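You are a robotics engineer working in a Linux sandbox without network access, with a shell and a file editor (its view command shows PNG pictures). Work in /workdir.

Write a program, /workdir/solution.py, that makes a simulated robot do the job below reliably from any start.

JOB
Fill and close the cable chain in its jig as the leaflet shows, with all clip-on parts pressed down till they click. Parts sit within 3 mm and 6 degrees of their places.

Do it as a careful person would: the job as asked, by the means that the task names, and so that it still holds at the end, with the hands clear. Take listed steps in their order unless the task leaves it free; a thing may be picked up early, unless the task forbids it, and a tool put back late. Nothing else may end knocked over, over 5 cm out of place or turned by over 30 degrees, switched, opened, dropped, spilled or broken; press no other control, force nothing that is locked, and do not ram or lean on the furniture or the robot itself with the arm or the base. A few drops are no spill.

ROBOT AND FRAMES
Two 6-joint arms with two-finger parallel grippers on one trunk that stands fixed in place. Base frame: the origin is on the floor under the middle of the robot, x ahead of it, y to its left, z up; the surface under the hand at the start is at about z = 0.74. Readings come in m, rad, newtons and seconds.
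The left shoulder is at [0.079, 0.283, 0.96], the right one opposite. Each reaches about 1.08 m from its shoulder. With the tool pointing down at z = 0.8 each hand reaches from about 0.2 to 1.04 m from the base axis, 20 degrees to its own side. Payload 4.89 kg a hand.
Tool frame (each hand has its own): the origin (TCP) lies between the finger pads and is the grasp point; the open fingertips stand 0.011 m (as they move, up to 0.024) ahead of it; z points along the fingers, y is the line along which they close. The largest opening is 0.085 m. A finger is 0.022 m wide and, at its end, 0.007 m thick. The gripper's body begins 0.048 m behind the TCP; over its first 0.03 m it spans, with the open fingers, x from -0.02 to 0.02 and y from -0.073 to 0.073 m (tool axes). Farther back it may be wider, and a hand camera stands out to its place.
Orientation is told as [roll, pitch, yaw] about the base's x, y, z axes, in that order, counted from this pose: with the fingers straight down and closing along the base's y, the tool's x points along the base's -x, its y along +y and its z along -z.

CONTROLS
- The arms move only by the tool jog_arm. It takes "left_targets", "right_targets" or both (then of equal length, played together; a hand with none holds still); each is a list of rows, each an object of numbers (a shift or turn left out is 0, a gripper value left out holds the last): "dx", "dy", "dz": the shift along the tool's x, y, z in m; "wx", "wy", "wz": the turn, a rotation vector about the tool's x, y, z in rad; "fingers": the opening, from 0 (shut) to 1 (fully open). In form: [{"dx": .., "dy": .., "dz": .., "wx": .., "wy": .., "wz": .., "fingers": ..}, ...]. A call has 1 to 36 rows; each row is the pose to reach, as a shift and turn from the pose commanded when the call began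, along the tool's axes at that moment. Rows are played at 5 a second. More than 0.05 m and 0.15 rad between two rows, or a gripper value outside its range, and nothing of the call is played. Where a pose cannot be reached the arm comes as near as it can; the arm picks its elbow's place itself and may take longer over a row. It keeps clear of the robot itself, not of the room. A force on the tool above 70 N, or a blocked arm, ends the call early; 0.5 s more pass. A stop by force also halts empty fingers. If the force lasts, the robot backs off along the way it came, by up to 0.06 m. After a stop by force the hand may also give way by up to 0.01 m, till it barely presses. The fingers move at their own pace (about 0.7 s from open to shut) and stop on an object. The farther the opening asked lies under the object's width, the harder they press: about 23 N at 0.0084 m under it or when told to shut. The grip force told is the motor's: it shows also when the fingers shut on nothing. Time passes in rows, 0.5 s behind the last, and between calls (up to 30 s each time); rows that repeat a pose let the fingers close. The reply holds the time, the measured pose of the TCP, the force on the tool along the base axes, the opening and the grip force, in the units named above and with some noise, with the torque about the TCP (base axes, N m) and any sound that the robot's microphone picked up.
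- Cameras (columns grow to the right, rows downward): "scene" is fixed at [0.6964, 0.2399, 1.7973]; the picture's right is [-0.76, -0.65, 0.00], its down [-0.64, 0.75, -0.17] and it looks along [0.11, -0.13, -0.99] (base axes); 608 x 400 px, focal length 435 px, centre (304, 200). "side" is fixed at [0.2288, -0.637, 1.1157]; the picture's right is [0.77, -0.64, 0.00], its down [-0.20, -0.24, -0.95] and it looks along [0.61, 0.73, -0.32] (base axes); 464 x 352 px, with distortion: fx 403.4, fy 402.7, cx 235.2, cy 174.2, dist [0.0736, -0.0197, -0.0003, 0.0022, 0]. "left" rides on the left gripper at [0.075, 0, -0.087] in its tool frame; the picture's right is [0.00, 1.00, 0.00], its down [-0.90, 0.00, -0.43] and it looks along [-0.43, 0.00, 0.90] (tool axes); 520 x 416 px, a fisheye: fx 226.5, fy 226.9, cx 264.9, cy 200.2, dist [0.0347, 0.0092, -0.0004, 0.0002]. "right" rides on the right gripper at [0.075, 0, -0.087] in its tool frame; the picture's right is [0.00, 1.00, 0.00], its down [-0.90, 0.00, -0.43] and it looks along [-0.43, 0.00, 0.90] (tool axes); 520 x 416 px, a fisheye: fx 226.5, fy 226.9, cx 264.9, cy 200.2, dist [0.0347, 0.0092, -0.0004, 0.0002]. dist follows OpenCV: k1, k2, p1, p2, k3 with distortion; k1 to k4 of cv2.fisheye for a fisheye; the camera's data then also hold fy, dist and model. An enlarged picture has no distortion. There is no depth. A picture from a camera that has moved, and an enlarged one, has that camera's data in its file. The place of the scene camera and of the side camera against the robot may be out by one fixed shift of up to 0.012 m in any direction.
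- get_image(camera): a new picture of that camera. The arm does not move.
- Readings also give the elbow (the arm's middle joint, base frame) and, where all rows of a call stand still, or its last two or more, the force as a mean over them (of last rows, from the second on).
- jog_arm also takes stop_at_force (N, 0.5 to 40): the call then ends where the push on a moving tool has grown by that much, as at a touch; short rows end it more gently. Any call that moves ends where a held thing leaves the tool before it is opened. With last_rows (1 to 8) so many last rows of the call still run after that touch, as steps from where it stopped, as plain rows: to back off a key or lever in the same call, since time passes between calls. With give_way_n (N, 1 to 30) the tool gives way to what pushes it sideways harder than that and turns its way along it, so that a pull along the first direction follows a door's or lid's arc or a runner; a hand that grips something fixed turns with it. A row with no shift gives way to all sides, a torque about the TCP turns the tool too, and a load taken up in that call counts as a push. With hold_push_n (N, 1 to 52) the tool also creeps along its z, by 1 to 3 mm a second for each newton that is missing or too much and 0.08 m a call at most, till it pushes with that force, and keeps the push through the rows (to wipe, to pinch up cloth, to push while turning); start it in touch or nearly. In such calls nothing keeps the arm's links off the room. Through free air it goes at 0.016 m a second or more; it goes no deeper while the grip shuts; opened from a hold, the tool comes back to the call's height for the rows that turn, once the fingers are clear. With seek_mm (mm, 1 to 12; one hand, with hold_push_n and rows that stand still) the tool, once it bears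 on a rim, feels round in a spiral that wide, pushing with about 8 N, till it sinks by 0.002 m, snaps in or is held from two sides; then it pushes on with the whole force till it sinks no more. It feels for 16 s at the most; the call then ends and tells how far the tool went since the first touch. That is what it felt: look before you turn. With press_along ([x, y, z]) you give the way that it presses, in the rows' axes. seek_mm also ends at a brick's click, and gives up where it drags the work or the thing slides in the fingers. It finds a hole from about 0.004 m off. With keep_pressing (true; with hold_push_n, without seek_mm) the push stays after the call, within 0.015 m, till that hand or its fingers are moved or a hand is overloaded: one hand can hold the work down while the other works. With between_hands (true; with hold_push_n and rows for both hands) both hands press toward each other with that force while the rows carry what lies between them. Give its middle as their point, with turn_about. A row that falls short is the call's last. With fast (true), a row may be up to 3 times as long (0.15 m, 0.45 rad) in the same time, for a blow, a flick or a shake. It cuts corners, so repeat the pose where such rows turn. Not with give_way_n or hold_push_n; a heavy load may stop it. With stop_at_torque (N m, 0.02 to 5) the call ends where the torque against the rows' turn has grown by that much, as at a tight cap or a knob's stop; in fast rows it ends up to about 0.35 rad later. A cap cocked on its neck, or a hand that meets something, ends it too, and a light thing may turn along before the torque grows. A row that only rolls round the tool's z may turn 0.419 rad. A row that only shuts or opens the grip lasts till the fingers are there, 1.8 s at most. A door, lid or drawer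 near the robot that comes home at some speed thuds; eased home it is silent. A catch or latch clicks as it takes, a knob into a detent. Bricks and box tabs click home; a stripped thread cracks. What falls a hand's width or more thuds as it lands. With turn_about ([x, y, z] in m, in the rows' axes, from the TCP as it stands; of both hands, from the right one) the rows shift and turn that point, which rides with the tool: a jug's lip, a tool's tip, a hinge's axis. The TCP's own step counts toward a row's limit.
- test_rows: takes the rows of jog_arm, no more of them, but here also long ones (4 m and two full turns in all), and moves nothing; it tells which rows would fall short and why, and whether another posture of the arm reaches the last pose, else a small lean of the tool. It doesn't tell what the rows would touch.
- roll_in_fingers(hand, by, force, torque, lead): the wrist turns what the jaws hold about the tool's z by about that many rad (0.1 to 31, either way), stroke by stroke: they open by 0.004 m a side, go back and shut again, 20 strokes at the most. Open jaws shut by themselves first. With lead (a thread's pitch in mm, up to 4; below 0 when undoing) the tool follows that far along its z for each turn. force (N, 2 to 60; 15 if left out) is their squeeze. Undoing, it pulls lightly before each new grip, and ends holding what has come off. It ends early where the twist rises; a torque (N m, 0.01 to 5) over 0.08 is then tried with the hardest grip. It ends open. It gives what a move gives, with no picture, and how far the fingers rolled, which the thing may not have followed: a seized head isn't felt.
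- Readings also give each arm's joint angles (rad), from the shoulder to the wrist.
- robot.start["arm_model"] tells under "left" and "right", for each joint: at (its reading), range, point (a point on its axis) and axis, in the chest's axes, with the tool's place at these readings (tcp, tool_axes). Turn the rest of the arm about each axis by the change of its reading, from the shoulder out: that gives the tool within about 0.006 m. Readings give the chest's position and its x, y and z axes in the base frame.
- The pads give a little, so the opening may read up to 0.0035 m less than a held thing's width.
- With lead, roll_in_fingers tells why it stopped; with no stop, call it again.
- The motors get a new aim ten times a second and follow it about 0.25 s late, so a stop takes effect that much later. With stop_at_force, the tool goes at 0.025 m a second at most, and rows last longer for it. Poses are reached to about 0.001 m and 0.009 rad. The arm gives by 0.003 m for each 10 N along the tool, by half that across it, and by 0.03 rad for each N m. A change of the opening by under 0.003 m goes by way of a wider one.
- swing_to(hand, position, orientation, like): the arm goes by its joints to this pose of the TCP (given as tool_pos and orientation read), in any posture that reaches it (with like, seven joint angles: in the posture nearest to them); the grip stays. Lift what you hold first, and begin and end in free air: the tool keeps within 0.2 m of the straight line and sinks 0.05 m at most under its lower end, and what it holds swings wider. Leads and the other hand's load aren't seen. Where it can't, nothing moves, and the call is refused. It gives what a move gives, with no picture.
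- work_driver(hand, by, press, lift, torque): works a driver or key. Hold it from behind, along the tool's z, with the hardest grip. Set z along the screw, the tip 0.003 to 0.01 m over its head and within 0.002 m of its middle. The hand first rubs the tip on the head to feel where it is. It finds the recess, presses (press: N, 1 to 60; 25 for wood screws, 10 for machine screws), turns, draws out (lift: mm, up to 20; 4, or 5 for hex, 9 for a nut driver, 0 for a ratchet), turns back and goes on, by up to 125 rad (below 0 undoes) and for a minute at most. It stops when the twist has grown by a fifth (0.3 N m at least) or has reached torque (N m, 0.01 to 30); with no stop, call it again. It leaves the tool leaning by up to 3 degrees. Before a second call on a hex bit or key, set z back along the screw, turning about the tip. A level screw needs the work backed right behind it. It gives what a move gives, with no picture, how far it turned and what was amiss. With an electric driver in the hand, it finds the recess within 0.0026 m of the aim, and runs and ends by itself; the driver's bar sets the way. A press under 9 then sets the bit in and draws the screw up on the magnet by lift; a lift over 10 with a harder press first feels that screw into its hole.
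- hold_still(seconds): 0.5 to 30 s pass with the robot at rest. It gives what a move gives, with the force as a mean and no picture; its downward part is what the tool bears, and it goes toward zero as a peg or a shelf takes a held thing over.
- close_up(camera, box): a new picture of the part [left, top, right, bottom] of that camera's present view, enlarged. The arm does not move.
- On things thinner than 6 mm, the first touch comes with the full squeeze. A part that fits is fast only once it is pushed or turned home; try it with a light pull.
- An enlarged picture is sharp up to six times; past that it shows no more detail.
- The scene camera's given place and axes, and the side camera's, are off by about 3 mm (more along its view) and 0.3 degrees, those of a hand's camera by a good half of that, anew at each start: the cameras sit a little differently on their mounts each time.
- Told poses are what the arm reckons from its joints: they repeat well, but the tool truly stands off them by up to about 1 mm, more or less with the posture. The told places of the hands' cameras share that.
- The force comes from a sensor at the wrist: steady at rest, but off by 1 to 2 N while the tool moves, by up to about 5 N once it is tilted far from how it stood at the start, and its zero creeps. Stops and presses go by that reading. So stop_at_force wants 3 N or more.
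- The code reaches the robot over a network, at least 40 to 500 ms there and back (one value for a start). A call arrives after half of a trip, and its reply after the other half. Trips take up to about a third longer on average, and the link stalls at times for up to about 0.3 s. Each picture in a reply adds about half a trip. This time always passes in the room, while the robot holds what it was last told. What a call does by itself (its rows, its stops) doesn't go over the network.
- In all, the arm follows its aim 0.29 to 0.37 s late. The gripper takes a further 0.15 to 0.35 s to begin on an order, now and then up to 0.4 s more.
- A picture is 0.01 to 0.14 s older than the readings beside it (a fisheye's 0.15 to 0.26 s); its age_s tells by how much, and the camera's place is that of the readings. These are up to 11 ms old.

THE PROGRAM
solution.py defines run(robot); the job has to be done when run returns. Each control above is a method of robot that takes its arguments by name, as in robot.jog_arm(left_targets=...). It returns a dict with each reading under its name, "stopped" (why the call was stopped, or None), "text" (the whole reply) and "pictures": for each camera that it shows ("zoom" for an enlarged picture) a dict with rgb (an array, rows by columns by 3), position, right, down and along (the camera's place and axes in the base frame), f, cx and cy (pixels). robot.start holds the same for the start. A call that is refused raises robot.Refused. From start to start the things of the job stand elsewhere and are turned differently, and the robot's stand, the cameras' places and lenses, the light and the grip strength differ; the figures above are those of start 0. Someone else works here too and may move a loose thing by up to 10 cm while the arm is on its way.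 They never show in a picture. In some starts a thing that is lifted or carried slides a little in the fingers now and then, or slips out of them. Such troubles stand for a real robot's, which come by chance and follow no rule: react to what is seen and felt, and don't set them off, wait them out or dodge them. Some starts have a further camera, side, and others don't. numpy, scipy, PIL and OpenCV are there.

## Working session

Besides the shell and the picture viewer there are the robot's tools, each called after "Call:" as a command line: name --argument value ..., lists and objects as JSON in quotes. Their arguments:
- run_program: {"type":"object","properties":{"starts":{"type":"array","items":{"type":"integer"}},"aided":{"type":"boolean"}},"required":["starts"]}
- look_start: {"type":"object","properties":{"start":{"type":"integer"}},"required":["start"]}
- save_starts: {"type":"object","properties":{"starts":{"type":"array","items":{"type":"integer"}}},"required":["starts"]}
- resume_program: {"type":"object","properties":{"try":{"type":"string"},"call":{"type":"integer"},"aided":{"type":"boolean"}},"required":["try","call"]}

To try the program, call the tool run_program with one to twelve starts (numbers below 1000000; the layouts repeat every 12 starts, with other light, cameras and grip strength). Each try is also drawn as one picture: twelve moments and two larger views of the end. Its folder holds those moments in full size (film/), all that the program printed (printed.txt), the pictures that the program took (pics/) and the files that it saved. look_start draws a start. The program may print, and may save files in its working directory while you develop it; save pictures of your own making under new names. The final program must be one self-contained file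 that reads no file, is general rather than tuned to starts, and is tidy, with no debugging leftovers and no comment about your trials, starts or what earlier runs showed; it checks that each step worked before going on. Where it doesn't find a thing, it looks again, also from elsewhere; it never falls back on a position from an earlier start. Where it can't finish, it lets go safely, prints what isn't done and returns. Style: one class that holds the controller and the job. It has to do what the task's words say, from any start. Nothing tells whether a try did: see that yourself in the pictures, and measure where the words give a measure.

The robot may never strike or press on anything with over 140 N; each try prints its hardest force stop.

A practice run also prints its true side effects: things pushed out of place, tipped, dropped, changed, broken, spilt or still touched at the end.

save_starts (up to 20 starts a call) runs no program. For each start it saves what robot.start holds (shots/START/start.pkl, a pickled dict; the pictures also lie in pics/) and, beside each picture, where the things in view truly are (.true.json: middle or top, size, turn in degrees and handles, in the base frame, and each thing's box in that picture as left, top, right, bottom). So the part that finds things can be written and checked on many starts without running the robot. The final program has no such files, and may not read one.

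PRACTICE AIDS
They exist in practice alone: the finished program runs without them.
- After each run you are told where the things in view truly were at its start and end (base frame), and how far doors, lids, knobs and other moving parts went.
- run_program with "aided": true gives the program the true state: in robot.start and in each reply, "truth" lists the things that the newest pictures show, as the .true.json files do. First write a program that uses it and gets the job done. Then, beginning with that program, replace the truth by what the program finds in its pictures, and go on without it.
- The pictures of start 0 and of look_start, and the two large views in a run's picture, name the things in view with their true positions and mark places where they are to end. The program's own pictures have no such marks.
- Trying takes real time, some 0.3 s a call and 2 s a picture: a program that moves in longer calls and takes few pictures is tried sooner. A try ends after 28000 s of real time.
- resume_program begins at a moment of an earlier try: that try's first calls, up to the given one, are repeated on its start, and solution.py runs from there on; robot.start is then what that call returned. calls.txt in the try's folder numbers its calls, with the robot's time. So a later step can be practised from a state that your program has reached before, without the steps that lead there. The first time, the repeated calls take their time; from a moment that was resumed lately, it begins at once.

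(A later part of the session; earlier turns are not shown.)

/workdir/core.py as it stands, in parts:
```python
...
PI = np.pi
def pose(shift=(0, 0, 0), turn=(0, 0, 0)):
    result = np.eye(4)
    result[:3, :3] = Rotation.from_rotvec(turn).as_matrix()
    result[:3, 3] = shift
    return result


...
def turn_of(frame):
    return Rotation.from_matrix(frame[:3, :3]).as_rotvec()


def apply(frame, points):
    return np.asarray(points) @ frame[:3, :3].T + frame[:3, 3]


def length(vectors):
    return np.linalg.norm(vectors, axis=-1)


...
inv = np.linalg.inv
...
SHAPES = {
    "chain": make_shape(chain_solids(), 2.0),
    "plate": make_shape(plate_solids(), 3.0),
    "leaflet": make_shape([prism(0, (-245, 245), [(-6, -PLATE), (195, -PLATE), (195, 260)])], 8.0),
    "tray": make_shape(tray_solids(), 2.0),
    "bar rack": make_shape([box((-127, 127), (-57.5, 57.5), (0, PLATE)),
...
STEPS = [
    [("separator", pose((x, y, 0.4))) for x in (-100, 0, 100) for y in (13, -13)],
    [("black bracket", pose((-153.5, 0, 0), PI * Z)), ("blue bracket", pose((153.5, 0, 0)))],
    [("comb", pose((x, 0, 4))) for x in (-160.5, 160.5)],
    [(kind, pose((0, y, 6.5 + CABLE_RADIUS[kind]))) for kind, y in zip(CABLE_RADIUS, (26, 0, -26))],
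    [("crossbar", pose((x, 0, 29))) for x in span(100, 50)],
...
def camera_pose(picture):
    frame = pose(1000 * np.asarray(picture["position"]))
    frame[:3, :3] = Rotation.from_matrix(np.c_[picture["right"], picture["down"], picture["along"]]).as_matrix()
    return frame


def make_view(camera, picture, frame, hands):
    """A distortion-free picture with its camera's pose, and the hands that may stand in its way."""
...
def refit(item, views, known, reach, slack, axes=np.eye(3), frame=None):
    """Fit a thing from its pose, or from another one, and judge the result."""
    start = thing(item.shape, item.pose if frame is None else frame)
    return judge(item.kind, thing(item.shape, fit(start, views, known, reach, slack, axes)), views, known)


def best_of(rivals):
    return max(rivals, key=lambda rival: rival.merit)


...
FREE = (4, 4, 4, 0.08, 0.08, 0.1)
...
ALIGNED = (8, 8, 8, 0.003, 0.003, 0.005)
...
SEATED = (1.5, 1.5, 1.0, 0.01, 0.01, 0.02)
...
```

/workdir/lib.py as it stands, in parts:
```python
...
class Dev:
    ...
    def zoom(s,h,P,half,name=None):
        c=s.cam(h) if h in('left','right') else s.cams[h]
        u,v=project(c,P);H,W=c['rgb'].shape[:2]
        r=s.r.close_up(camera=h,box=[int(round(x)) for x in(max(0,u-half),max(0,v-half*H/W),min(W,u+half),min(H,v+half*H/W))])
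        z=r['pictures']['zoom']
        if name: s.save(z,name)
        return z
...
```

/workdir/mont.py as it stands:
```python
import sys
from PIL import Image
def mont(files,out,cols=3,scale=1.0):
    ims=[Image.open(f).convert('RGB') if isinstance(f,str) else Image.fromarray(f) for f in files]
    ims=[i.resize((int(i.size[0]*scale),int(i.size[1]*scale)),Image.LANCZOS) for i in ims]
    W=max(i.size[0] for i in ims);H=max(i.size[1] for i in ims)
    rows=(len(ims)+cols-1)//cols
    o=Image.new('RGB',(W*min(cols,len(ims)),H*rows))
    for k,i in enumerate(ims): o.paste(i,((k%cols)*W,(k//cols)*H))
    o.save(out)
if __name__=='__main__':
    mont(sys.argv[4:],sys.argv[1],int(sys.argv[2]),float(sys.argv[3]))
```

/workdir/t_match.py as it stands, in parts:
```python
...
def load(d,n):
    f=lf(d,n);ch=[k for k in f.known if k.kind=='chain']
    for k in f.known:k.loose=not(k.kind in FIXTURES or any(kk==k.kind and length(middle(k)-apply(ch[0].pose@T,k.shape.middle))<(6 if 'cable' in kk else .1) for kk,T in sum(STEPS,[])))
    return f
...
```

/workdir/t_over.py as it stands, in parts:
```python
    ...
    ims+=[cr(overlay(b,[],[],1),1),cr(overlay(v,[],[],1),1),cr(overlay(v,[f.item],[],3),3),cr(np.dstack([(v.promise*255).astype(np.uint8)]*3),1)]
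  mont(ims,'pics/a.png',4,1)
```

View /workdir/runs/032_start120/film.png

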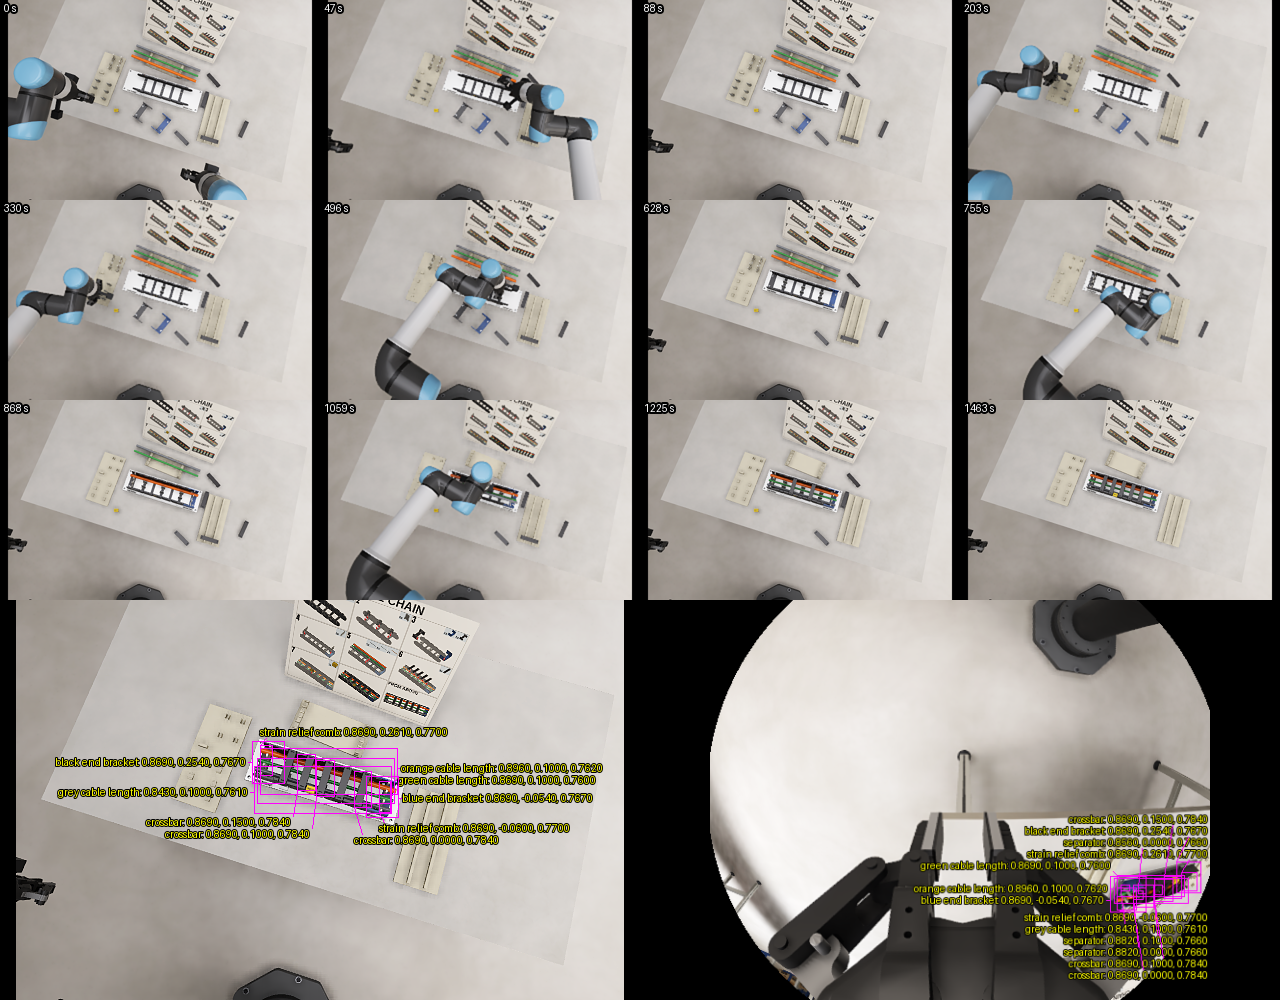

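```bash
cd /workdir && cat > ends.py <<'E'
import sys,glob,json,cv2,numpy as np
from core import *
from dbg import mont
top,bot=[],[]
def view(f):
    j=json.load(open(f[:-4]+'.json'));j['rgb']=cv2.imread(f)[:,:,::-1];return make_view('z',j,camera_pose(j),[])
for d in sorted(glob.glob('runs/%03d_*'%int(sys.argv[1]))):
    im=cv2.imread(sorted(glob.glob(d+'/film/*'))[-1]);f=im.astype(float)
    m=(f[...,2]-f[...,1]>55);ys,xs=np.nonzero(cv2.erode(m.astype(np.uint8),np.ones((2,2))));
    k=cv2.GaussianBlur((f.max(2)<110).astype(np.float32),(0,0),25)*cv2.GaussianBlur(m.astype(np.float32),(0,0),25);cy,cx=np.unravel_index(k.argmax(),k.shape)
    a=cv2.resize(cv2.getRectSubPix(im,(220,150),(float(cx),float(cy))),(440,300),interpolation=cv2.INTER_CUBIC);cv2.putText(a,d[-3:],(4,18),0,.6,(0,0,255),2)
    Zs=sorted(glob.glob(d+'/pics/*zoom.png'),key=lambda s:int(s.split('/')[-1].split('_')[0]))
    top.append(np.hstack([a,cv2.resize(cv2.imread(Zs[-1]),(300,300),interpolation=cv2.INTER_AREA)]))
    v=view(Zs[-1]);y=round((v.eye+v.pose[:3,2]*(790-v.eye[2])/v.pose[2,2])[1]/50-.5)*50
    ch=Record(kind='chain',shape=SHAPES['chain'],pose=None);o=[]
    c=best_of(refit(ch,[v],[],5,ALIGNED,frame=pose((870,y+dy,748),-PI/2*Z)) for dy in (0,));c=refit(ch,[v],[],2,FREE,frame=c.pose)
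    for k,T in STEPS[4]+STEPS[5]:
        r=refit(Record(kind=k,shape=SHAPES[k],pose=c.pose@T),[v],[c],3,SEATED);E=inv(c.pose@T)@r.pose
        o.append(f"{k[0]} q{r.quality:.1f} {length(apply(E,r.shape.middle)-r.shape.middle):.1f}mm {np.degrees(length(turn_of(E))):.1f}d")
    print(d[-3:],y,*o,sep=' | ')
cv2.imwrite('pics/a.png',np.vstack([np.hstack(top[i:i+2]) for i in range(0,len(top),2)]))
E
python ends.py 32
```

```text
120 | 100 | c q0.3 1.3mm 0.2d | c q0.6 3.7mm 0.2d | c q0.5 1.8mm 0.6d | c q0.3 1.8mm 1.7d | c q0.3 1.2mm 0.7d | m q0.5 0.9mm 0.1d
121 | -150 | c q0.3 1.9mm 0.5d | c q0.6 0.7mm 0.3d | c q0.9 0.9mm 0.4d | c q0.7 0.8mm 0.3d | c q0.0 0.0mm 0.0d | m q1.0 0.9mm 0.1d
122 | 100 | c q0.6 1.3mm 1.1d | c q0.7 0.8mm 0.5d | c q0.7 1.0mm 0.7d | c q0.7 1.8mm 1.3d | c q0.6 0.8mm 1.2d | m q1.0 1.0mm 0.1d
123 | -50 | c q0.4 0.4mm 0.7d | c q0.8 4.8mm 0.7d | c q0.6 4.9mm 1.1d | c q0.3 1.0mm 0.4d | c q0.1 0.6mm 0.6d | m q0.0 4.0mm 0.3d
124 | -150 | c q0.3 0.8mm 0.7d | c q0.5 0.3mm 0.9d | c q0.8 0.3mm 0.4d | c q0.8 0.7mm 0.6d | c q0.0 0.0mm 0.0d | m q0.9 1.6mm 0.1d
125 | 100 | c q0.9 3.8mm 0.1d | c q0.8 3.7mm 0.6d | c q0.7 3.5mm 1.1d | c q0.3 0.8mm 1.0d | c q0.4 1.1mm 0.3d | m q0.9 1.9mm 0.4d
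```

View /workdir/pics/a.png

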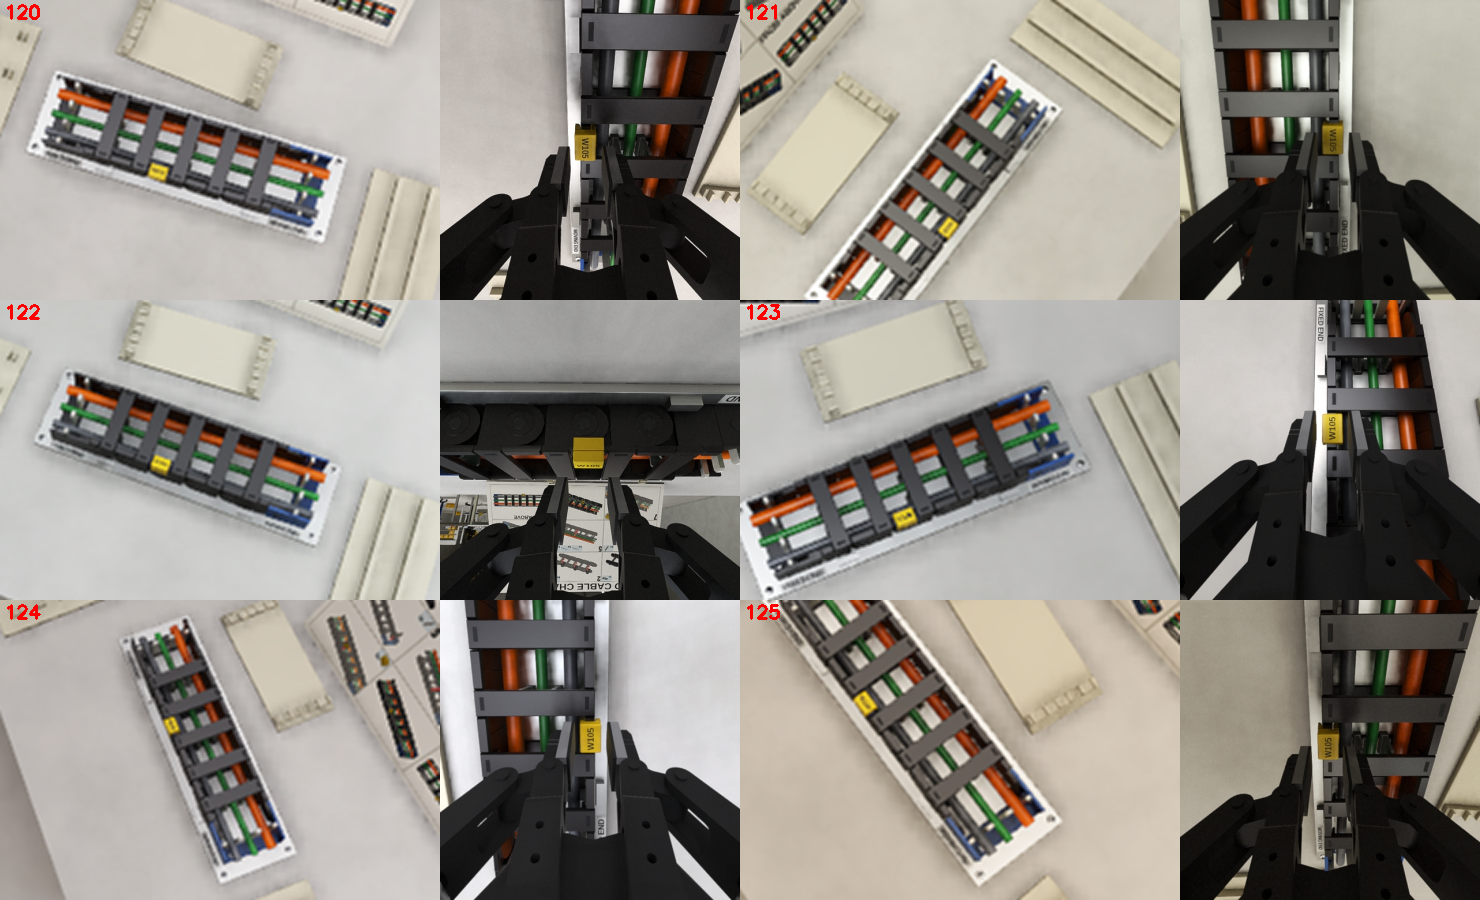

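```bash
cd /workdir && cmp solution.py core_v32.py && echo same && wc solution.py && cat ends.py
```

```text
same
 1806 11395 93744 solution.py
import sys,glob,json,cv2,numpy as np
from core import *
from dbg import mont
top,bot=[],[]
def view(f):
    j=json.load(open(f[:-4]+'.json'));j['rgb']=cv2.imread(f)[:,:,::-1];return make_view('z',j,camera_pose(j),[])
for d in sorted(glob.glob('runs/%03d_*'%int(sys.argv[1]))):
    im=cv2.imread(sorted(glob.glob(d+'/film/*'))[-1]);f=im.astype(float)
    m=(f[...,2]-f[...,1]>55);ys,xs=np.nonzero(cv2.erode(m.astype(np.uint8),np.ones((2,2))));
    k=cv2.GaussianBlur((f.max(2)<110).astype(np.float32),(0,0),25)*cv2.GaussianBlur(m.astype(np.float32),(0,0),25);cy,cx=np.unravel_index(k.argmax(),k.shape)
    a=cv2.resize(cv2.getRectSubPix(im,(220,150),(float(cx),float(cy))),(440,300),interpolation=cv2.INTER_CUBIC);cv2.putText(a,d[-3:],(4,18),0,.6,(0,0,255),2)
    Zs=sorted(glob.glob(d+'/pics/*zoom.png'),key=lambda s:int(s.split('/')[-1].split('_')[0]))
    top.append(np.hstack([a,cv2.resize(cv2.imread(Zs[-1]),(300,300),interpolation=cv2.INTER_AREA)]))
    v=view(Zs[-1]);y=round((v.eye+v.pose[:3,2]*(790-v.eye[2])/v.pose[2,2])[1]/50-.5)*50
    ch=Record(kind='chain',shape=SHAPES['chain'],pose=None);o=[]
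    c=best_of(refit(ch,[v],[],5,ALIGNED,frame=pose((870,y+dy,748),-PI/2*Z)) for dy in (0,));c=refit(ch,[v],[],2,FREE,frame=c.pose)
    for k,T in STEPS[4]+STEPS[5]:
        r=refit(Record(kind=k,shape=SHAPES[k],pose=c.pose@T),[v],[c],3,SEATED);E=inv(c.pose@T)@r.pose
        o.append(f"{k[0]} q{r.quality:.1f} {length(apply(E,r.shape.middle)-r.shape.middle):.1f}mm {np.degrees(length(turn_of(E))):.1f}d")
    print(d[-3:],y,*o,sep=' | ')
cv2.imwrite('pics/a.png',np.vstack([np.hstack(top[i:i+2]) for i in range(0,len(top),2)]))
```

Call:
run_program --starts '[126,127,128,129,130,131]'

```text
start 126: the program ran to its end; ended at 1686 s after 797 calls; force stops 0; side effects: none; picture: runs/033_start126/film.png
truly, at the start (base frame, m): strain relief comb middle [0.897, 0.242, 0.766], turned -63.0 degrees; strain relief comb middle [0.917, 0.203, 0.766], turned -63.0 degrees; orange cable length middle [0.992, -0.138, 0.763], turned -89.0 degrees; green cable length middle [1.024, -0.138, 0.761], turned -89.0 degrees; grey cable length middle [1.056, -0.137, 0.762], turned -89.0 degrees; separator middle [0.705, 0.182, 0.768], turned -63.0 degrees; separator middle [0.734, 0.125, 0.768], turned -63.0 degrees; separator middle [0.741, 0.2, 0.768], turned -63.0 degrees; separator middle [0.77, 0.143, 0.768], turned -63.0 degrees; separator middle [0.777, 0.218, 0.768], turned -63.0 degrees; separator middle [0.806, 0.16, 0.768], turned -63.0 degrees; black end bracket middle [0.707, -0.002, 0.758], turned -45.0 degrees; blue end bracket middle [0.702, -0.136, 0.758], turned 138.0 degrees; crossbar middle [0.756, -0.498, 0.746], turned 108.0 degrees; crossbar middle [0.95, -0.364, 0.746], turned -154.0 degrees; crossbar middle [1.027, -0.436, 0.746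], turned -54.0 degrees
truly, at the end (base frame, m): strain relief comb middle [0.869, 0.06, 0.77], turned -90.0 degrees; strain relief comb middle [0.87, -0.26, 0.77], turned -90.0 degrees; orange cable length middle [0.896, -0.1, 0.762], turned -90.0 degrees; green cable length middle [0.871, -0.099, 0.76], turned 90.0 degrees; grey cable length middle [0.843, -0.1, 0.761], turned -90.0 degrees; separator middle [0.883, -0.1, 0.766], turned -90.0 degrees; separator middle [0.883, -0.2, 0.766], turned -90.0 degrees; separator middle [0.857, 0.0, 0.766], turned -90.0 degrees; separator middle [0.857, -0.2, 0.766], turned 90.0 degrees; separator middle [0.857, -0.1, 0.766], turned 90.0 degrees; separator middle [0.883, 0.0, 0.766], turned 90.0 degrees; black end bracket middle [0.87, 0.054, 0.767], turned -90.0 degrees; blue end bracket middle [0.871, -0.254, 0.767], turned -90.0 degrees; crossbar middle [0.87, -0.15, 0.784], turned 90.0 degrees; crossbar middle [0.87, -0.1, 0.784], turned 90.0 degrees; crossbar middle [0.87, -0.05, 0.784], turned -90.0 degrees
Trying again: the separator slipped out of the fingers.
Trying again: the separator slipped out of the fingers.
Trying again: the separator slipped out of the fingers.
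The chain is filled and closed.

start 127: the program ran to its end; ended at 1542 s after 698 calls; force stops 0; side effects: none; picture: runs/033_start127/film.png
truly, at the start (base frame, m): strain relief comb middle [0.931, 0.207, 0.766], turned -114.0 degrees; strain relief comb middle [0.914, 0.166, 0.766], turned -114.0 degrees; orange cable length middle [0.988, -0.127, 0.763], turned -86.0 degrees; green cable length middle [1.02, -0.125, 0.761], turned -86.0 degrees; grey cable length middle [1.052, -0.122, 0.762], turned -86.0 degrees; separator middle [0.763, 0.315, 0.768], turned -114.0 degrees; separator middle [0.737, 0.257, 0.768], turned -114.0 degrees; separator middle [0.799, 0.299, 0.768], turned -114.0 degrees; separator middle [0.774, 0.241, 0.768], turned -114.0 degrees; separator middle [0.836, 0.283, 0.768], turned -114.0 degrees; separator middle [0.81, 0.225, 0.768], turned -114.0 degrees; black end bracket middle [0.664, 0.017, 0.758], turned -15.0 degrees; blue end bracket middle [0.716, -0.24, 0.758], turned -108.0 degrees; crossbar middle [0.683, -0.312, 0.746], turned 85.0 degrees; crossbar middle [0.72, -0.108, 0.746], turned 164.0 degrees; crossbar middle [0.92, -0.42, 0.758], turned -34.0 degrees
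truly, at the end (base frame, m): strain relief comb middle [0.87, 0.06, 0.77], turned -90.0 degrees; strain relief comb middle [0.871, -0.261, 0.77], turned -90.0 degrees; orange cable length middle [0.898, -0.1, 0.762], turned -90.0 degrees; green cable length middle [0.87, -0.101, 0.76], turned -90.0 degrees; grey cable length middle [0.844, -0.1, 0.761], turned -90.0 degrees; separator middle [0.857, -0.001, 0.766], turned 90.0 degrees; separator middle [0.858, -0.201, 0.766], turned 90.0 degrees; separator middle [0.883, 0.0, 0.766], turned -90.0 degrees; separator middle [0.884, -0.2, 0.766], turned 90.0 degrees; separator middle [0.857, -0.101, 0.766], turned -90.0 degrees; separator middle [0.883, -0.1, 0.766], turned -89.0 degrees; black end bracket middle [0.87, 0.053, 0.767], turned -91.0 degrees; blue end bracket middle [0.871, -0.254, 0.766], turned -89.0 degrees; crossbar middle [0.87, -0.1, 0.784], turned 90.0 degrees; crossbar middle [0.87, 0.0, 0.784], turned 90.0 degrees; crossbar middle [0.87, -0.05, 0.784], turned 90.0 degrees
The chain is filled and closed.

start 128: the program ran to its end; ended at 1510 s after 698 calls; force stops 0; side effects: none; picture: runs/033_start128/film.png
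truly, at the start (base frame, m): strain relief comb middle [0.883, 0.143, 0.766], turned -79.0 degrees; strain relief comb middle [0.891, 0.1, 0.766], turned -79.0 degrees; orange cable length middle [0.996, -0.038, 0.762], turned 93.0 degrees; green cable length middle [1.029, -0.144, 0.761], turned -90.0 degrees; grey cable length middle [1.061, -0.144, 0.762], turned -90.0 degrees; separator middle [0.682, 0.138, 0.768], turned -79.0 degrees; separator middle [0.694, 0.076, 0.768], turned -79.0 degrees; separator middle [0.721, 0.146, 0.768], turned -79.0 degrees; separator middle [0.733, 0.083, 0.768], turned -79.0 degrees; separator middle [0.761, 0.153, 0.768], turned -79.0 degrees; separator middle [0.772, 0.09, 0.768], turned -79.0 degrees; black end bracket middle [0.676, -0.159, 0.758], turned -164.0 degrees; blue end bracket middle [0.653, -0.293, 0.758], turned -173.0 degrees; crossbar middle [0.658, -0.572, 0.746], turned 71.0 degrees; crossbar middle [0.844, -0.546, 0.746], turned -101.0 degrees; crossbar middle [0.931, -0.47, 0.755], turned -63.0 degrees
truly, at the end (base frame, m): strain relief comb middle [0.87, 0.01, 0.77], turned -89.0 degrees; strain relief comb middle [0.87, -0.311, 0.77], turned -90.0 degrees; orange cable length middle [0.897, -0.151, 0.762], turned -90.0 degrees; green cable length middle [0.87, -0.15, 0.76], turned -90.0 degrees; grey cable length middle [0.844, -0.151, 0.761], turned -90.0 degrees; separator middle [0.883, -0.15, 0.766], turned -90.0 degrees; separator middle [0.882, -0.05, 0.766], turned -90.0 degrees; separator middle [0.857, -0.151, 0.766], turned -90.0 degrees; separator middle [0.883, -0.25, 0.766], turned -90.0 degrees; separator middle [0.856, -0.051, 0.766], turned -90.0 degrees; separator middle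 [0.857, -0.251, 0.766], turned -89.0 degrees; black end bracket middle [0.869, 0.003, 0.767], turned -89.0 degrees; blue end bracket middle [0.87, -0.304, 0.767], turned -90.0 degrees; crossbar middle [0.87, -0.1, 0.784], turned 90.0 degrees; crossbar middle [0.87, -0.25, 0.784], turned -90.0 degrees; crossbar middle [0.87, -0.15, 0.784], turned -90.0 degrees
The chain is filled and closed.

start 129: the program ran to its end; ended at 1424 s after 657 calls; force stops 0; side effects: none; picture: runs/033_start129/film.png
truly, at the start (base frame, m): strain relief comb middle [0.954, 0.218, 0.766], turned -112.0 degrees; strain relief comb middle [0.937, 0.177, 0.766], turned -112.0 degrees; orange cable length middle [0.971, -0.105, 0.763], turned -86.0 degrees; green cable length middle [1.002, -0.102, 0.761], turned -86.0 degrees; grey cable length middle [1.034, -0.1, 0.762], turned -86.0 degrees; separator middle [0.782, 0.322, 0.768], turned -112.0 degrees; separator middle [0.758, 0.263, 0.768], turned -112.0 degrees; separator middle [0.819, 0.307, 0.768], turned -112.0 degrees; separator middle [0.795, 0.248, 0.768], turned -112.0 degrees; separator middle [0.856, 0.292, 0.768], turned -112.0 degrees; separator middle [0.832, 0.233, 0.768], turned -112.0 degrees; black end bracket middle [0.697, -0.064, 0.758], turned -176.0 degrees; blue end bracket middle [0.713, -0.276, 0.758], turned 115.0 degrees; crossbar middle [0.925, -0.323, 0.746], turned 96.0 degrees; crossbar middle [0.725, -0.552, 0.746], turned 160.0 degrees; crossbar middle [0.716, -0.171, 0.746], turned -125.0 degrees
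truly, at the end (base frame, m): strain relief comb middle [0.87, 0.06, 0.77], turned -90.0 degrees; strain relief comb middle [0.87, -0.26, 0.77], turned -90.0 degrees; orange cable length middle [0.897, -0.1, 0.762], turned -90.0 degrees; green cable length middle [0.869, -0.1, 0.76], turned -90.0 degrees; grey cable length middle [0.843, -0.1, 0.761], turned -90.0 degrees; separator middle [0.857, 0.0, 0.766], turned 90.0 degrees; separator middle [0.857, -0.2, 0.766], turned 90.0 degrees; separator middle [0.883, 0.0, 0.766], turned -90.0 degrees; separator middle [0.883, -0.2, 0.766], turned -90.0 degrees; separator middle [0.857, -0.1, 0.766], turned -91.0 degrees; separator middle [0.883, -0.1, 0.766], turned -90.0 degrees; black end bracket middle [0.87, 0.054, 0.767], turned -90.0 degrees; blue end bracket middle [0.87, -0.254, 0.767], turned -90.0 degrees; crossbar middle [0.87, -0.1, 0.784], turned 90.0 degrees; crossbar middle [0.87, -0.15, 0.784], turned -90.0 degrees; crossbar middle [0.87, 0.0, 0.784], turned -90.0 degrees
The chain is filled and closed.

start 130: the program ran to its end; ended at 1492 s after 675 calls; force stops 0; side effects: none; picture: runs/033_start130/film.png
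truly, at the start (base frame, m): strain relief comb middle [0.89, 0.4, 0.766], turned -90.0 degrees; strain relief comb middle [0.89, 0.356, 0.766], turned -90.0 degrees; orange cable length middle [0.975, 0.057, 0.763], turned -91.0 degrees; green cable length middle [1.007, 0.057, 0.761], turned -91.0 degrees; grey cable length middle [1.039, 0.056, 0.762], turned -91.0 degrees; separator middle [0.692, 0.432, 0.768], turned -90.0 degrees; separator middle [0.692, 0.368, 0.768], turned -90.0 degrees; separator middle [0.732, 0.432, 0.768], turned -90.0 degrees; separator middle [0.732, 0.368, 0.768], turned -90.0 degrees; separator middle [0.772, 0.432, 0.768], turned -90.0 degrees; separator middle [0.772, 0.368, 0.768], turned -90.0 degrees; black end bracket middle [0.781, 0.552, 0.758], turned 154.0 degrees; blue end bracket middle [0.702, -0.074, 0.758], turned 63.0 degrees; crossbar middle [0.676, 0.053, 0.746], turned 134.0 degrees; crossbar middle [0.938, -0.148, 0.747], turned 11.0 degrees; crossbar middle [0.799, -0.287, 0.75], turned -9.0 degrees
truly, at the end (base frame, m): strain relief comb middle [0.872, 0.26, 0.77], turned -90.0 degrees; strain relief comb middle [0.87, -0.06, 0.77], turned -91.0 degrees; orange cable length middle [0.898, 0.1, 0.762], turned -90.0 degrees; green cable length middle [0.87, 0.099, 0.76], turned -91.0 degrees; grey cable length middle [0.843, 0.101, 0.761], turned -90.0 degrees; separator middle [0.857, 0.0, 0.766], turned 89.0 degrees; separator middle [0.884, 0.2, 0.766], turned 89.0 degrees; separator middle [0.883, 0.1, 0.766], turned 90.0 degrees; separator middle [0.883, 0.0, 0.766], turned -90.0 degrees; separator middle [0.857, 0.1, 0.766], turned 90.0 degrees; separator middle [0.858, 0.2, 0.766], turned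 90.0 degrees; black end bracket middle [0.872, 0.254, 0.767], turned -91.0 degrees; blue end bracket middle [0.869, -0.054, 0.767], turned -91.0 degrees; crossbar middle [0.871, 0.2, 0.784], turned 90.0 degrees; crossbar middle [0.87, 0.1, 0.784], turned -90.0 degrees; crossbar middle [0.87, 0.0, 0.784], turned 90.0 degrees
Trying again: the separator slipped out of the fingers.
The chain is filled and closed.

start 131: the program ran to its end; ended at 1715 s after 698 calls; force stops 0; side effects: none; picture: runs/033_start131/film.png
truly, at the start (base frame, m): strain relief comb middle [0.899, 0.236, 0.766], turned -92.0 degrees; strain relief comb middle [0.897, 0.192, 0.766], turned -92.0 degrees; orange cable length middle [0.981, -0.045, 0.763], turned -91.0 degrees; green cable length middle [1.013, -0.045, 0.761], turned -91.0 degrees; grey cable length middle [1.045, -0.046, 0.762], turned -91.0 degrees; separator middle [0.702, 0.275, 0.768], turned -92.0 degrees; separator middle [0.7, 0.211, 0.768], turned -92.0 degrees; separator middle [0.742, 0.274, 0.768], turned -92.0 degrees; separator middle [0.74, 0.21, 0.768], turned -92.0 degrees; separator middle [0.782, 0.272, 0.768], turned -92.0 degrees; separator middle [0.78, 0.208, 0.768], turned -92.0 degrees; black end bracket middle [0.687, 0.058, 0.758], turned 122.0 degrees; blue end bracket middle [0.735, -0.222, 0.758], turned 42.0 degrees; crossbar middle [0.732, -0.061, 0.746], turned 141.0 degrees; crossbar middle [0.85, -0.322, 0.758], turned -24.0 degrees; crossbar middle [0.69, -0.368, 0.758], turned -38.0 degrees
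truly, at the end (base frame, m): strain relief comb middle [0.869, 0.11, 0.77], turned -90.0 degrees; strain relief comb middle [0.87, -0.21, 0.77], turned -90.0 degrees; orange cable length middle [0.897, -0.05, 0.762], turned -90.0 degrees; green cable length middle [0.869, -0.05, 0.76], turned -90.0 degrees; grey cable length middle [0.845, -0.05, 0.761], turned 90.0 degrees; separator middle [0.856, 0.05, 0.766], turned 90.0 degrees; separator middle [0.856, -0.15, 0.766], turned -90.0 degrees; separator middle [0.882, 0.05, 0.766], turned 90.0 degrees; separator middle [0.882, -0.15, 0.766], turned 90.0 degrees; separator middle [0.856, -0.05, 0.766], turned -90.0 degrees; separator middle [0.882, -0.05, 0.766], turned -90.0 degrees; black end bracket middle [0.869, 0.104, 0.767], turned -89.0 degrees; blue end bracket middle [0.869, -0.204, 0.767], turned -90.0 degrees; crossbar middle [0.869, 0.05, 0.784], turned 90.0 degrees; crossbar middle [0.869, -0.05, 0.784], turned 90.0 degrees; crossbar middle [0.869, -0.15, 0.784], turned -90.0 degrees
The chain is filled and closed.
```

```bash
cd /workdir && ls runs/033_start126 runs/033_start126/film && ls runs/033_start126/pics | sort -n | tail -12 && tail -15 runs/033_start126/calls.txt && python ends.py 33
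```

```text
runs/033_start126:
calls.txt
film
film.png
pics
printed.txt
solution.py

runs/033_start126/film:
00_0s.png
01_69s.png
02_193s.png
03_347s.png
04_546s.png
05_651s.png
06_874s.png
07_1052s.png
08_1176s.png
09_1285s.png
10_1505s.png
11_1686s.png
825_zoom.json
825_zoom.png
829_zoom.json
829_zoom.png
834_zoom.json
834_zoom.png
840_zoom.json
840_zoom.png
842_zoom.json
842_zoom.png
846_zoom.json
846_zoom.png
783 1654.7 s close_up
784 1658.2 s jog_arm
785 1659.7 s jog_arm
786 1661.5 s jog_arm
787 1668.2 s jog_arm
788 1669.1 s jog_arm
789 1669.2 s close_up
790 1671.8 s jog_arm
791 1671.9 s close_up
792 1676.4 s jog_arm
793 1677.7 s jog_arm
794 1679.5 s jog_arm
795 1679.6 s close_up
796 1685.0 s jog_arm
797 1685.9 s jog_arm
126 | -100 | c q0.3 1.4mm 0.5d | c q0.6 0.6mm 0.3d | c q0.7 0.4mm 0.2d | c q0.8 0.5mm 0.2d | c q0.0 0.0mm 0.0d | m q1.0 0.7mm 0.1d
127 | -100 | c q0.3 0.5mm 1.6d | c q0.7 1.5mm 0.5d | c q0.8 0.9mm 0.6d | c q0.9 0.6mm 0.3d | c q0.0 0.0mm 0.0d | m q0.9 0.6mm 0.0d
128 | -150 | c q0.3 1.2mm 1.0d | c q0.6 1.7mm 0.3d | c q0.7 0.8mm 0.2d | c q0.9 0.3mm 0.2d | c q0.0 0.0mm 0.0d | m q0.9 0.7mm 0.2d
129 | -100 | c q0.3 2.5mm 0.3d | c q0.6 1.2mm 1.2d | c q0.8 2.5mm 0.5d | c q0.8 3.6mm 0.3d | c q0.0 0.0mm 0.0d | m q0.8 1.6mm 0.1d
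130 | 100 | c q0.9 0.9mm 0.3d | c q0.8 0.8mm 0.9d | c q0.7 1.6mm 1.1d | c q0.4 1.8mm 0.3d | c q0.4 0.9mm 0.3d | m q1.0 0.8mm 0.1d
131 | -50 | c q0.9 0.8mm 0.1d | c q0.8 0.9mm 0.4d | c q0.7 1.6mm 0.8d | c q0.4 1.1mm 1.4d | c q0.4 1.1mm 1.1d | m q0.8 0.6mm 0.0d
```

View /workdir/pics/a.png

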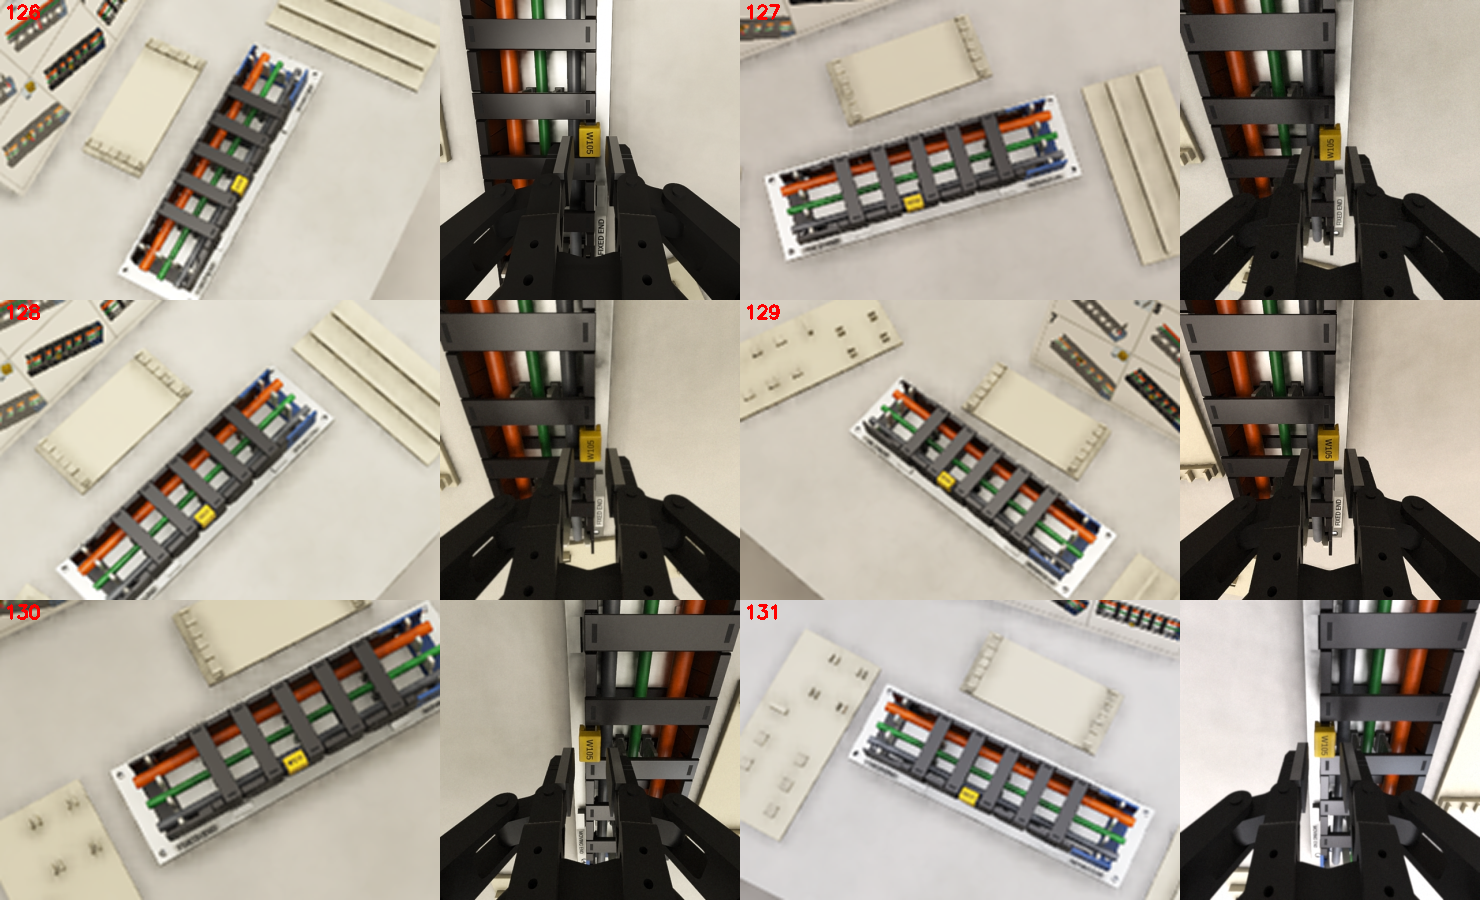

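```bash
cd /workdir && nproc && cat > ends2.py <<'EOF'
import sys,glob,json,cv2,numpy as np
from multiprocessing import Pool
from core import *
def view(f):
    j=json.load(open(f[:-4]+'.json'));j['rgb']=cv2.imread(f)[:,:,::-1];return make_view('z',j,camera_pose(j),[])
def one(d):
    cv2.setNumThreads(1)
    Zs=sorted(glob.glob(d+'/pics/*zoom.png'),key=lambda s:int(s.split('/')[-1].split('_')[0]))
    ch=Record(kind='chain',shape=SHAPES['chain'],pose=None)
    V=[view(f) for f in Zs[-60:]]
    V=[v for v in V if v.eye[2]<1200]
    aim=[v.eye+v.pose[:3,2]*(790-v.eye[2])/v.pose[2,2] for v in V]
    y=Y[int(d[-3:])]
    res={i:[] for i in range(6)}
    for n,(v,a) in enumerate(zip(V,aim)):
        if abs(a[0]-870)>70 or abs(a[1]-y)>170: continue
        c=refit(ch,[v],[],5,ALIGNED,frame=pose((870,y,748),-PI/2*Z));c=refit(ch,[v],[],2,ALIGNED,frame=c.pose)
        for i,(k,T) in enumerate(STEPS[4]+STEPS[5]):
            r=refit(Record(kind=k,shape=SHAPES[k],pose=c.pose@T),[v],[c],4,SEATED);E=inv(c.pose@T)@r.pose
            if r.quality>.6: res[i].append((n,*(apply(E,r.shape.middle)-r.shape.middle),np.degrees(length(turn_of(E)))))
    o=[]
    for i,(k,T) in enumerate(STEPS[4]+STEPS[5]):
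        yy=(pose((870,y,748),-PI/2*Z)@T)[1,3];R=np.array(res[i][-(1 if i==5 else 5):])
        o.append(f"{k[0]} y{yy:5.0f} n{len(R)} "+(f"{length(np.median(R[:,1:4],0)):.1f}mm z{np.median(R[:,3]):+.1f} {np.median(R[:,4]):.1f}d" if len(R) else '-'))
    return d[-3:]+' | '+' | '.join(o)
Y={126:-100,127:-100,128:-150,129:-100,130:100,131:-50}
Y.update({int(a):int(b) for a,b in (s.split(':') for s in sys.argv[1:])})
if __name__=='__main__':
    D=[d for d in sorted(glob.glob('runs/03[23]_*')) if int(d[-3:]) in Y]
    with Pool(4) as p: print(*p.map(one,D),sep='\n')
EOF
python ends.py 32; grep -n "^ALIGNED\|^SEATED\|^FREE" core.py; ls pics | grep -i leaf; ls *.png 2>/dev/null | head
```

```text
2
120 | 100 | c q0.3 1.3mm 0.2d | c q0.6 3.7mm 0.2d | c q0.5 1.8mm 0.6d | c q0.3 1.8mm 1.7d | c q0.3 1.2mm 0.7d | m q0.5 0.9mm 0.1d
121 | -150 | c q0.3 1.9mm 0.5d | c q0.6 0.7mm 0.3d | c q0.9 0.9mm 0.4d | c q0.7 0.8mm 0.3d | c q0.0 0.0mm 0.0d | m q1.0 0.9mm 0.1d
122 | 100 | c q0.6 1.3mm 1.1d | c q0.7 0.8mm 0.5d | c q0.7 1.0mm 0.7d | c q0.7 1.8mm 1.3d | c q0.6 0.8mm 1.2d | m q1.0 1.0mm 0.1d
123 | -50 | c q0.4 0.4mm 0.7d | c q0.8 4.8mm 0.7d | c q0.6 4.9mm 1.1d | c q0.3 1.0mm 0.4d | c q0.1 0.6mm 0.6d | m q0.0 4.0mm 0.3d
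124 | -150 | c q0.3 0.8mm 0.7d | c q0.5 0.3mm 0.9d | c q0.8 0.3mm 0.4d | c q0.8 0.7mm 0.6d | c q0.0 0.0mm 0.0d | m q0.9 1.6mm 0.1d
125 | 100 | c q0.9 3.8mm 0.1d | c q0.8 3.7mm 0.6d | c q0.7 3.5mm 1.1d | c q0.3 0.8mm 1.0d | c q0.4 1.1mm 0.3d | m q0.9 1.9mm 0.4d
729:FREE = (4, 4, 4, 0.08, 0.08, 0.1)
1078:ALIGNED = (8, 8, 8, 0.003, 0.003, 0.005)
1080:SEATED = (1.5, 1.5, 1.0, 0.01, 0.01, 0.02)
leaflet.png
```

```bash
cd /workdir && sed -i 's/Pool(4)/Pool(2)/' ends2.py && time OMP_NUM_THREADS=1 python ends2.py 120:100 121:-150 122:100 123:-100 124:-150 125:100
```

```text
120 | c y  200 n4 2.2mm z+0.3 0.4d | c y  150 n5 1.8mm z+0.1 0.3d | c y  100 n5 1.8mm z-0.5 0.5d | c y   50 n5 2.2mm z-0.4 0.3d | c y    0 n1 0.9mm z-0.7 0.5d | m y  125 n1 0.7mm z-0.2 0.1d
121 | c y  -50 n1 0.8mm z+0.7 0.3d | c y -100 n5 1.1mm z+1.0 0.3d | c y -150 n5 0.7mm z-0.4 0.4d | c y -200 n5 0.6mm z-0.2 0.2d | c y -250 n3 1.2mm z-0.0 0.1d | m y -125 n1 0.9mm z-0.4 0.1d
122 | c y  200 n5 0.9mm z+0.8 0.3d | c y  150 n5 0.8mm z+0.7 0.4d | c y  100 n3 0.8mm z+0.7 0.3d | c y   50 n5 0.8mm z+0.7 0.4d | c y    0 n5 1.0mm z+0.7 0.4d | m y  125 n1 1.1mm z-0.6 0.1d
123 | c y    0 n4 0.6mm z-0.4 0.2d | c y  -50 n5 0.6mm z-0.2 0.5d | c y -100 n5 1.0mm z+0.5 0.2d | c y -150 n5 0.7mm z+0.6 0.4d | c y -200 n3 1.2mm z+0.5 0.3d | m y  -75 n1 4.3mm z-0.7 0.1d
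124 | c y  -50 n1 0.6mm z+0.4 0.1d | c y -100 n5 0.8mm z+0.7 0.4d | c y -150 n5 0.5mm z-0.3 0.2d | c y -200 n5 0.5mm z-0.2 0.2d | c y -250 n4 0.6mm z-0.0 0.2d | m y -125 n1 0.6mm z-0.4 0.1d
125 | c y  200 n5 3.7mm z-0.6 0.3d | c y  150 n5 3.9mm z-0.5 0.3d | c y  100 n5 3.1mm z-0.2 0.6d | c y   50 n5 0.8mm z+0.7 0.3d | c y    0 n4 1.0mm z+0.6 0.5d | m y  125 n1 2.4mm z-0.1 0.3d
126 | c y    0 n1 3.2mm z+3.0 0.6d | c y  -50 n5 0.4mm z+0.0 0.2d | c y -100 n5 0.4mm z+0.1 0.3d | c y -150 n5 0.4mm z+0.1 0.2d | c y -200 n1 0.7mm z+0.3 0.1d | m y  -75 n1 0.9mm z-0.7 0.1d
127 | c y    0 n2 0.7mm z+0.5 0.1d | c y  -50 n5 0.7mm z+0.3 0.3d | c y -100 n5 0.6mm z+0.2 0.3d | c y -150 n5 0.4mm z-0.2 0.4d | c y -200 n5 1.1mm z+0.5 0.4d | m y  -75 n1 0.7mm z-0.4 0.0d
128 | c y  -50 n3 0.9mm z+0.6 0.1d | c y -100 n5 0.7mm z+0.1 0.3d | c y -150 n5 0.9mm z+0.3 0.3d | c y -200 n5 0.3mm z+0.1 0.2d | c y -250 n5 1.4mm z+0.6 0.6d | m y -125 n1 0.7mm z-0.2 0.1d
129 | c y    0 n3 0.7mm z+0.3 0.3d | c y  -50 n5 0.7mm z+0.2 0.4d | c y -100 n5 1.7mm z+0.1 0.4d | c y -150 n5 1.9mm z-0.3 0.3d | c y -200 n5 1.1mm z-0.1 0.5d | m y  -75 n1 1.1mm z-0.8 0.2d
130 | c y  200 n5 0.5mm z-0.1 0.3d | c y  150 n5 0.6mm z+0.3 0.3d | c y  100 n5 1.2mm z-0.1 0.1d | c y   50 n5 0.7mm z+0.5 0.4d | c y    0 n3 0.8mm z-0.1 0.2d | m y  125 n1 0.7mm z-0.5 0.1d
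131 | c y   50 n5 0.8mm z-0.4 0.1d | c y    0 n5 0.9mm z-0.2 0.2d | c y  -50 n5 1.3mm z+0.2 0.4d | c y -100 n5 1.1mm z+0.3 0.6d | c y -150 n1 3.1mm z+1.0 0.4d | m y  -25 n1 0.6mm z-0.5 0.1d
real	0m46.609s
user	1m27.522s
sys	0m2.484s
```

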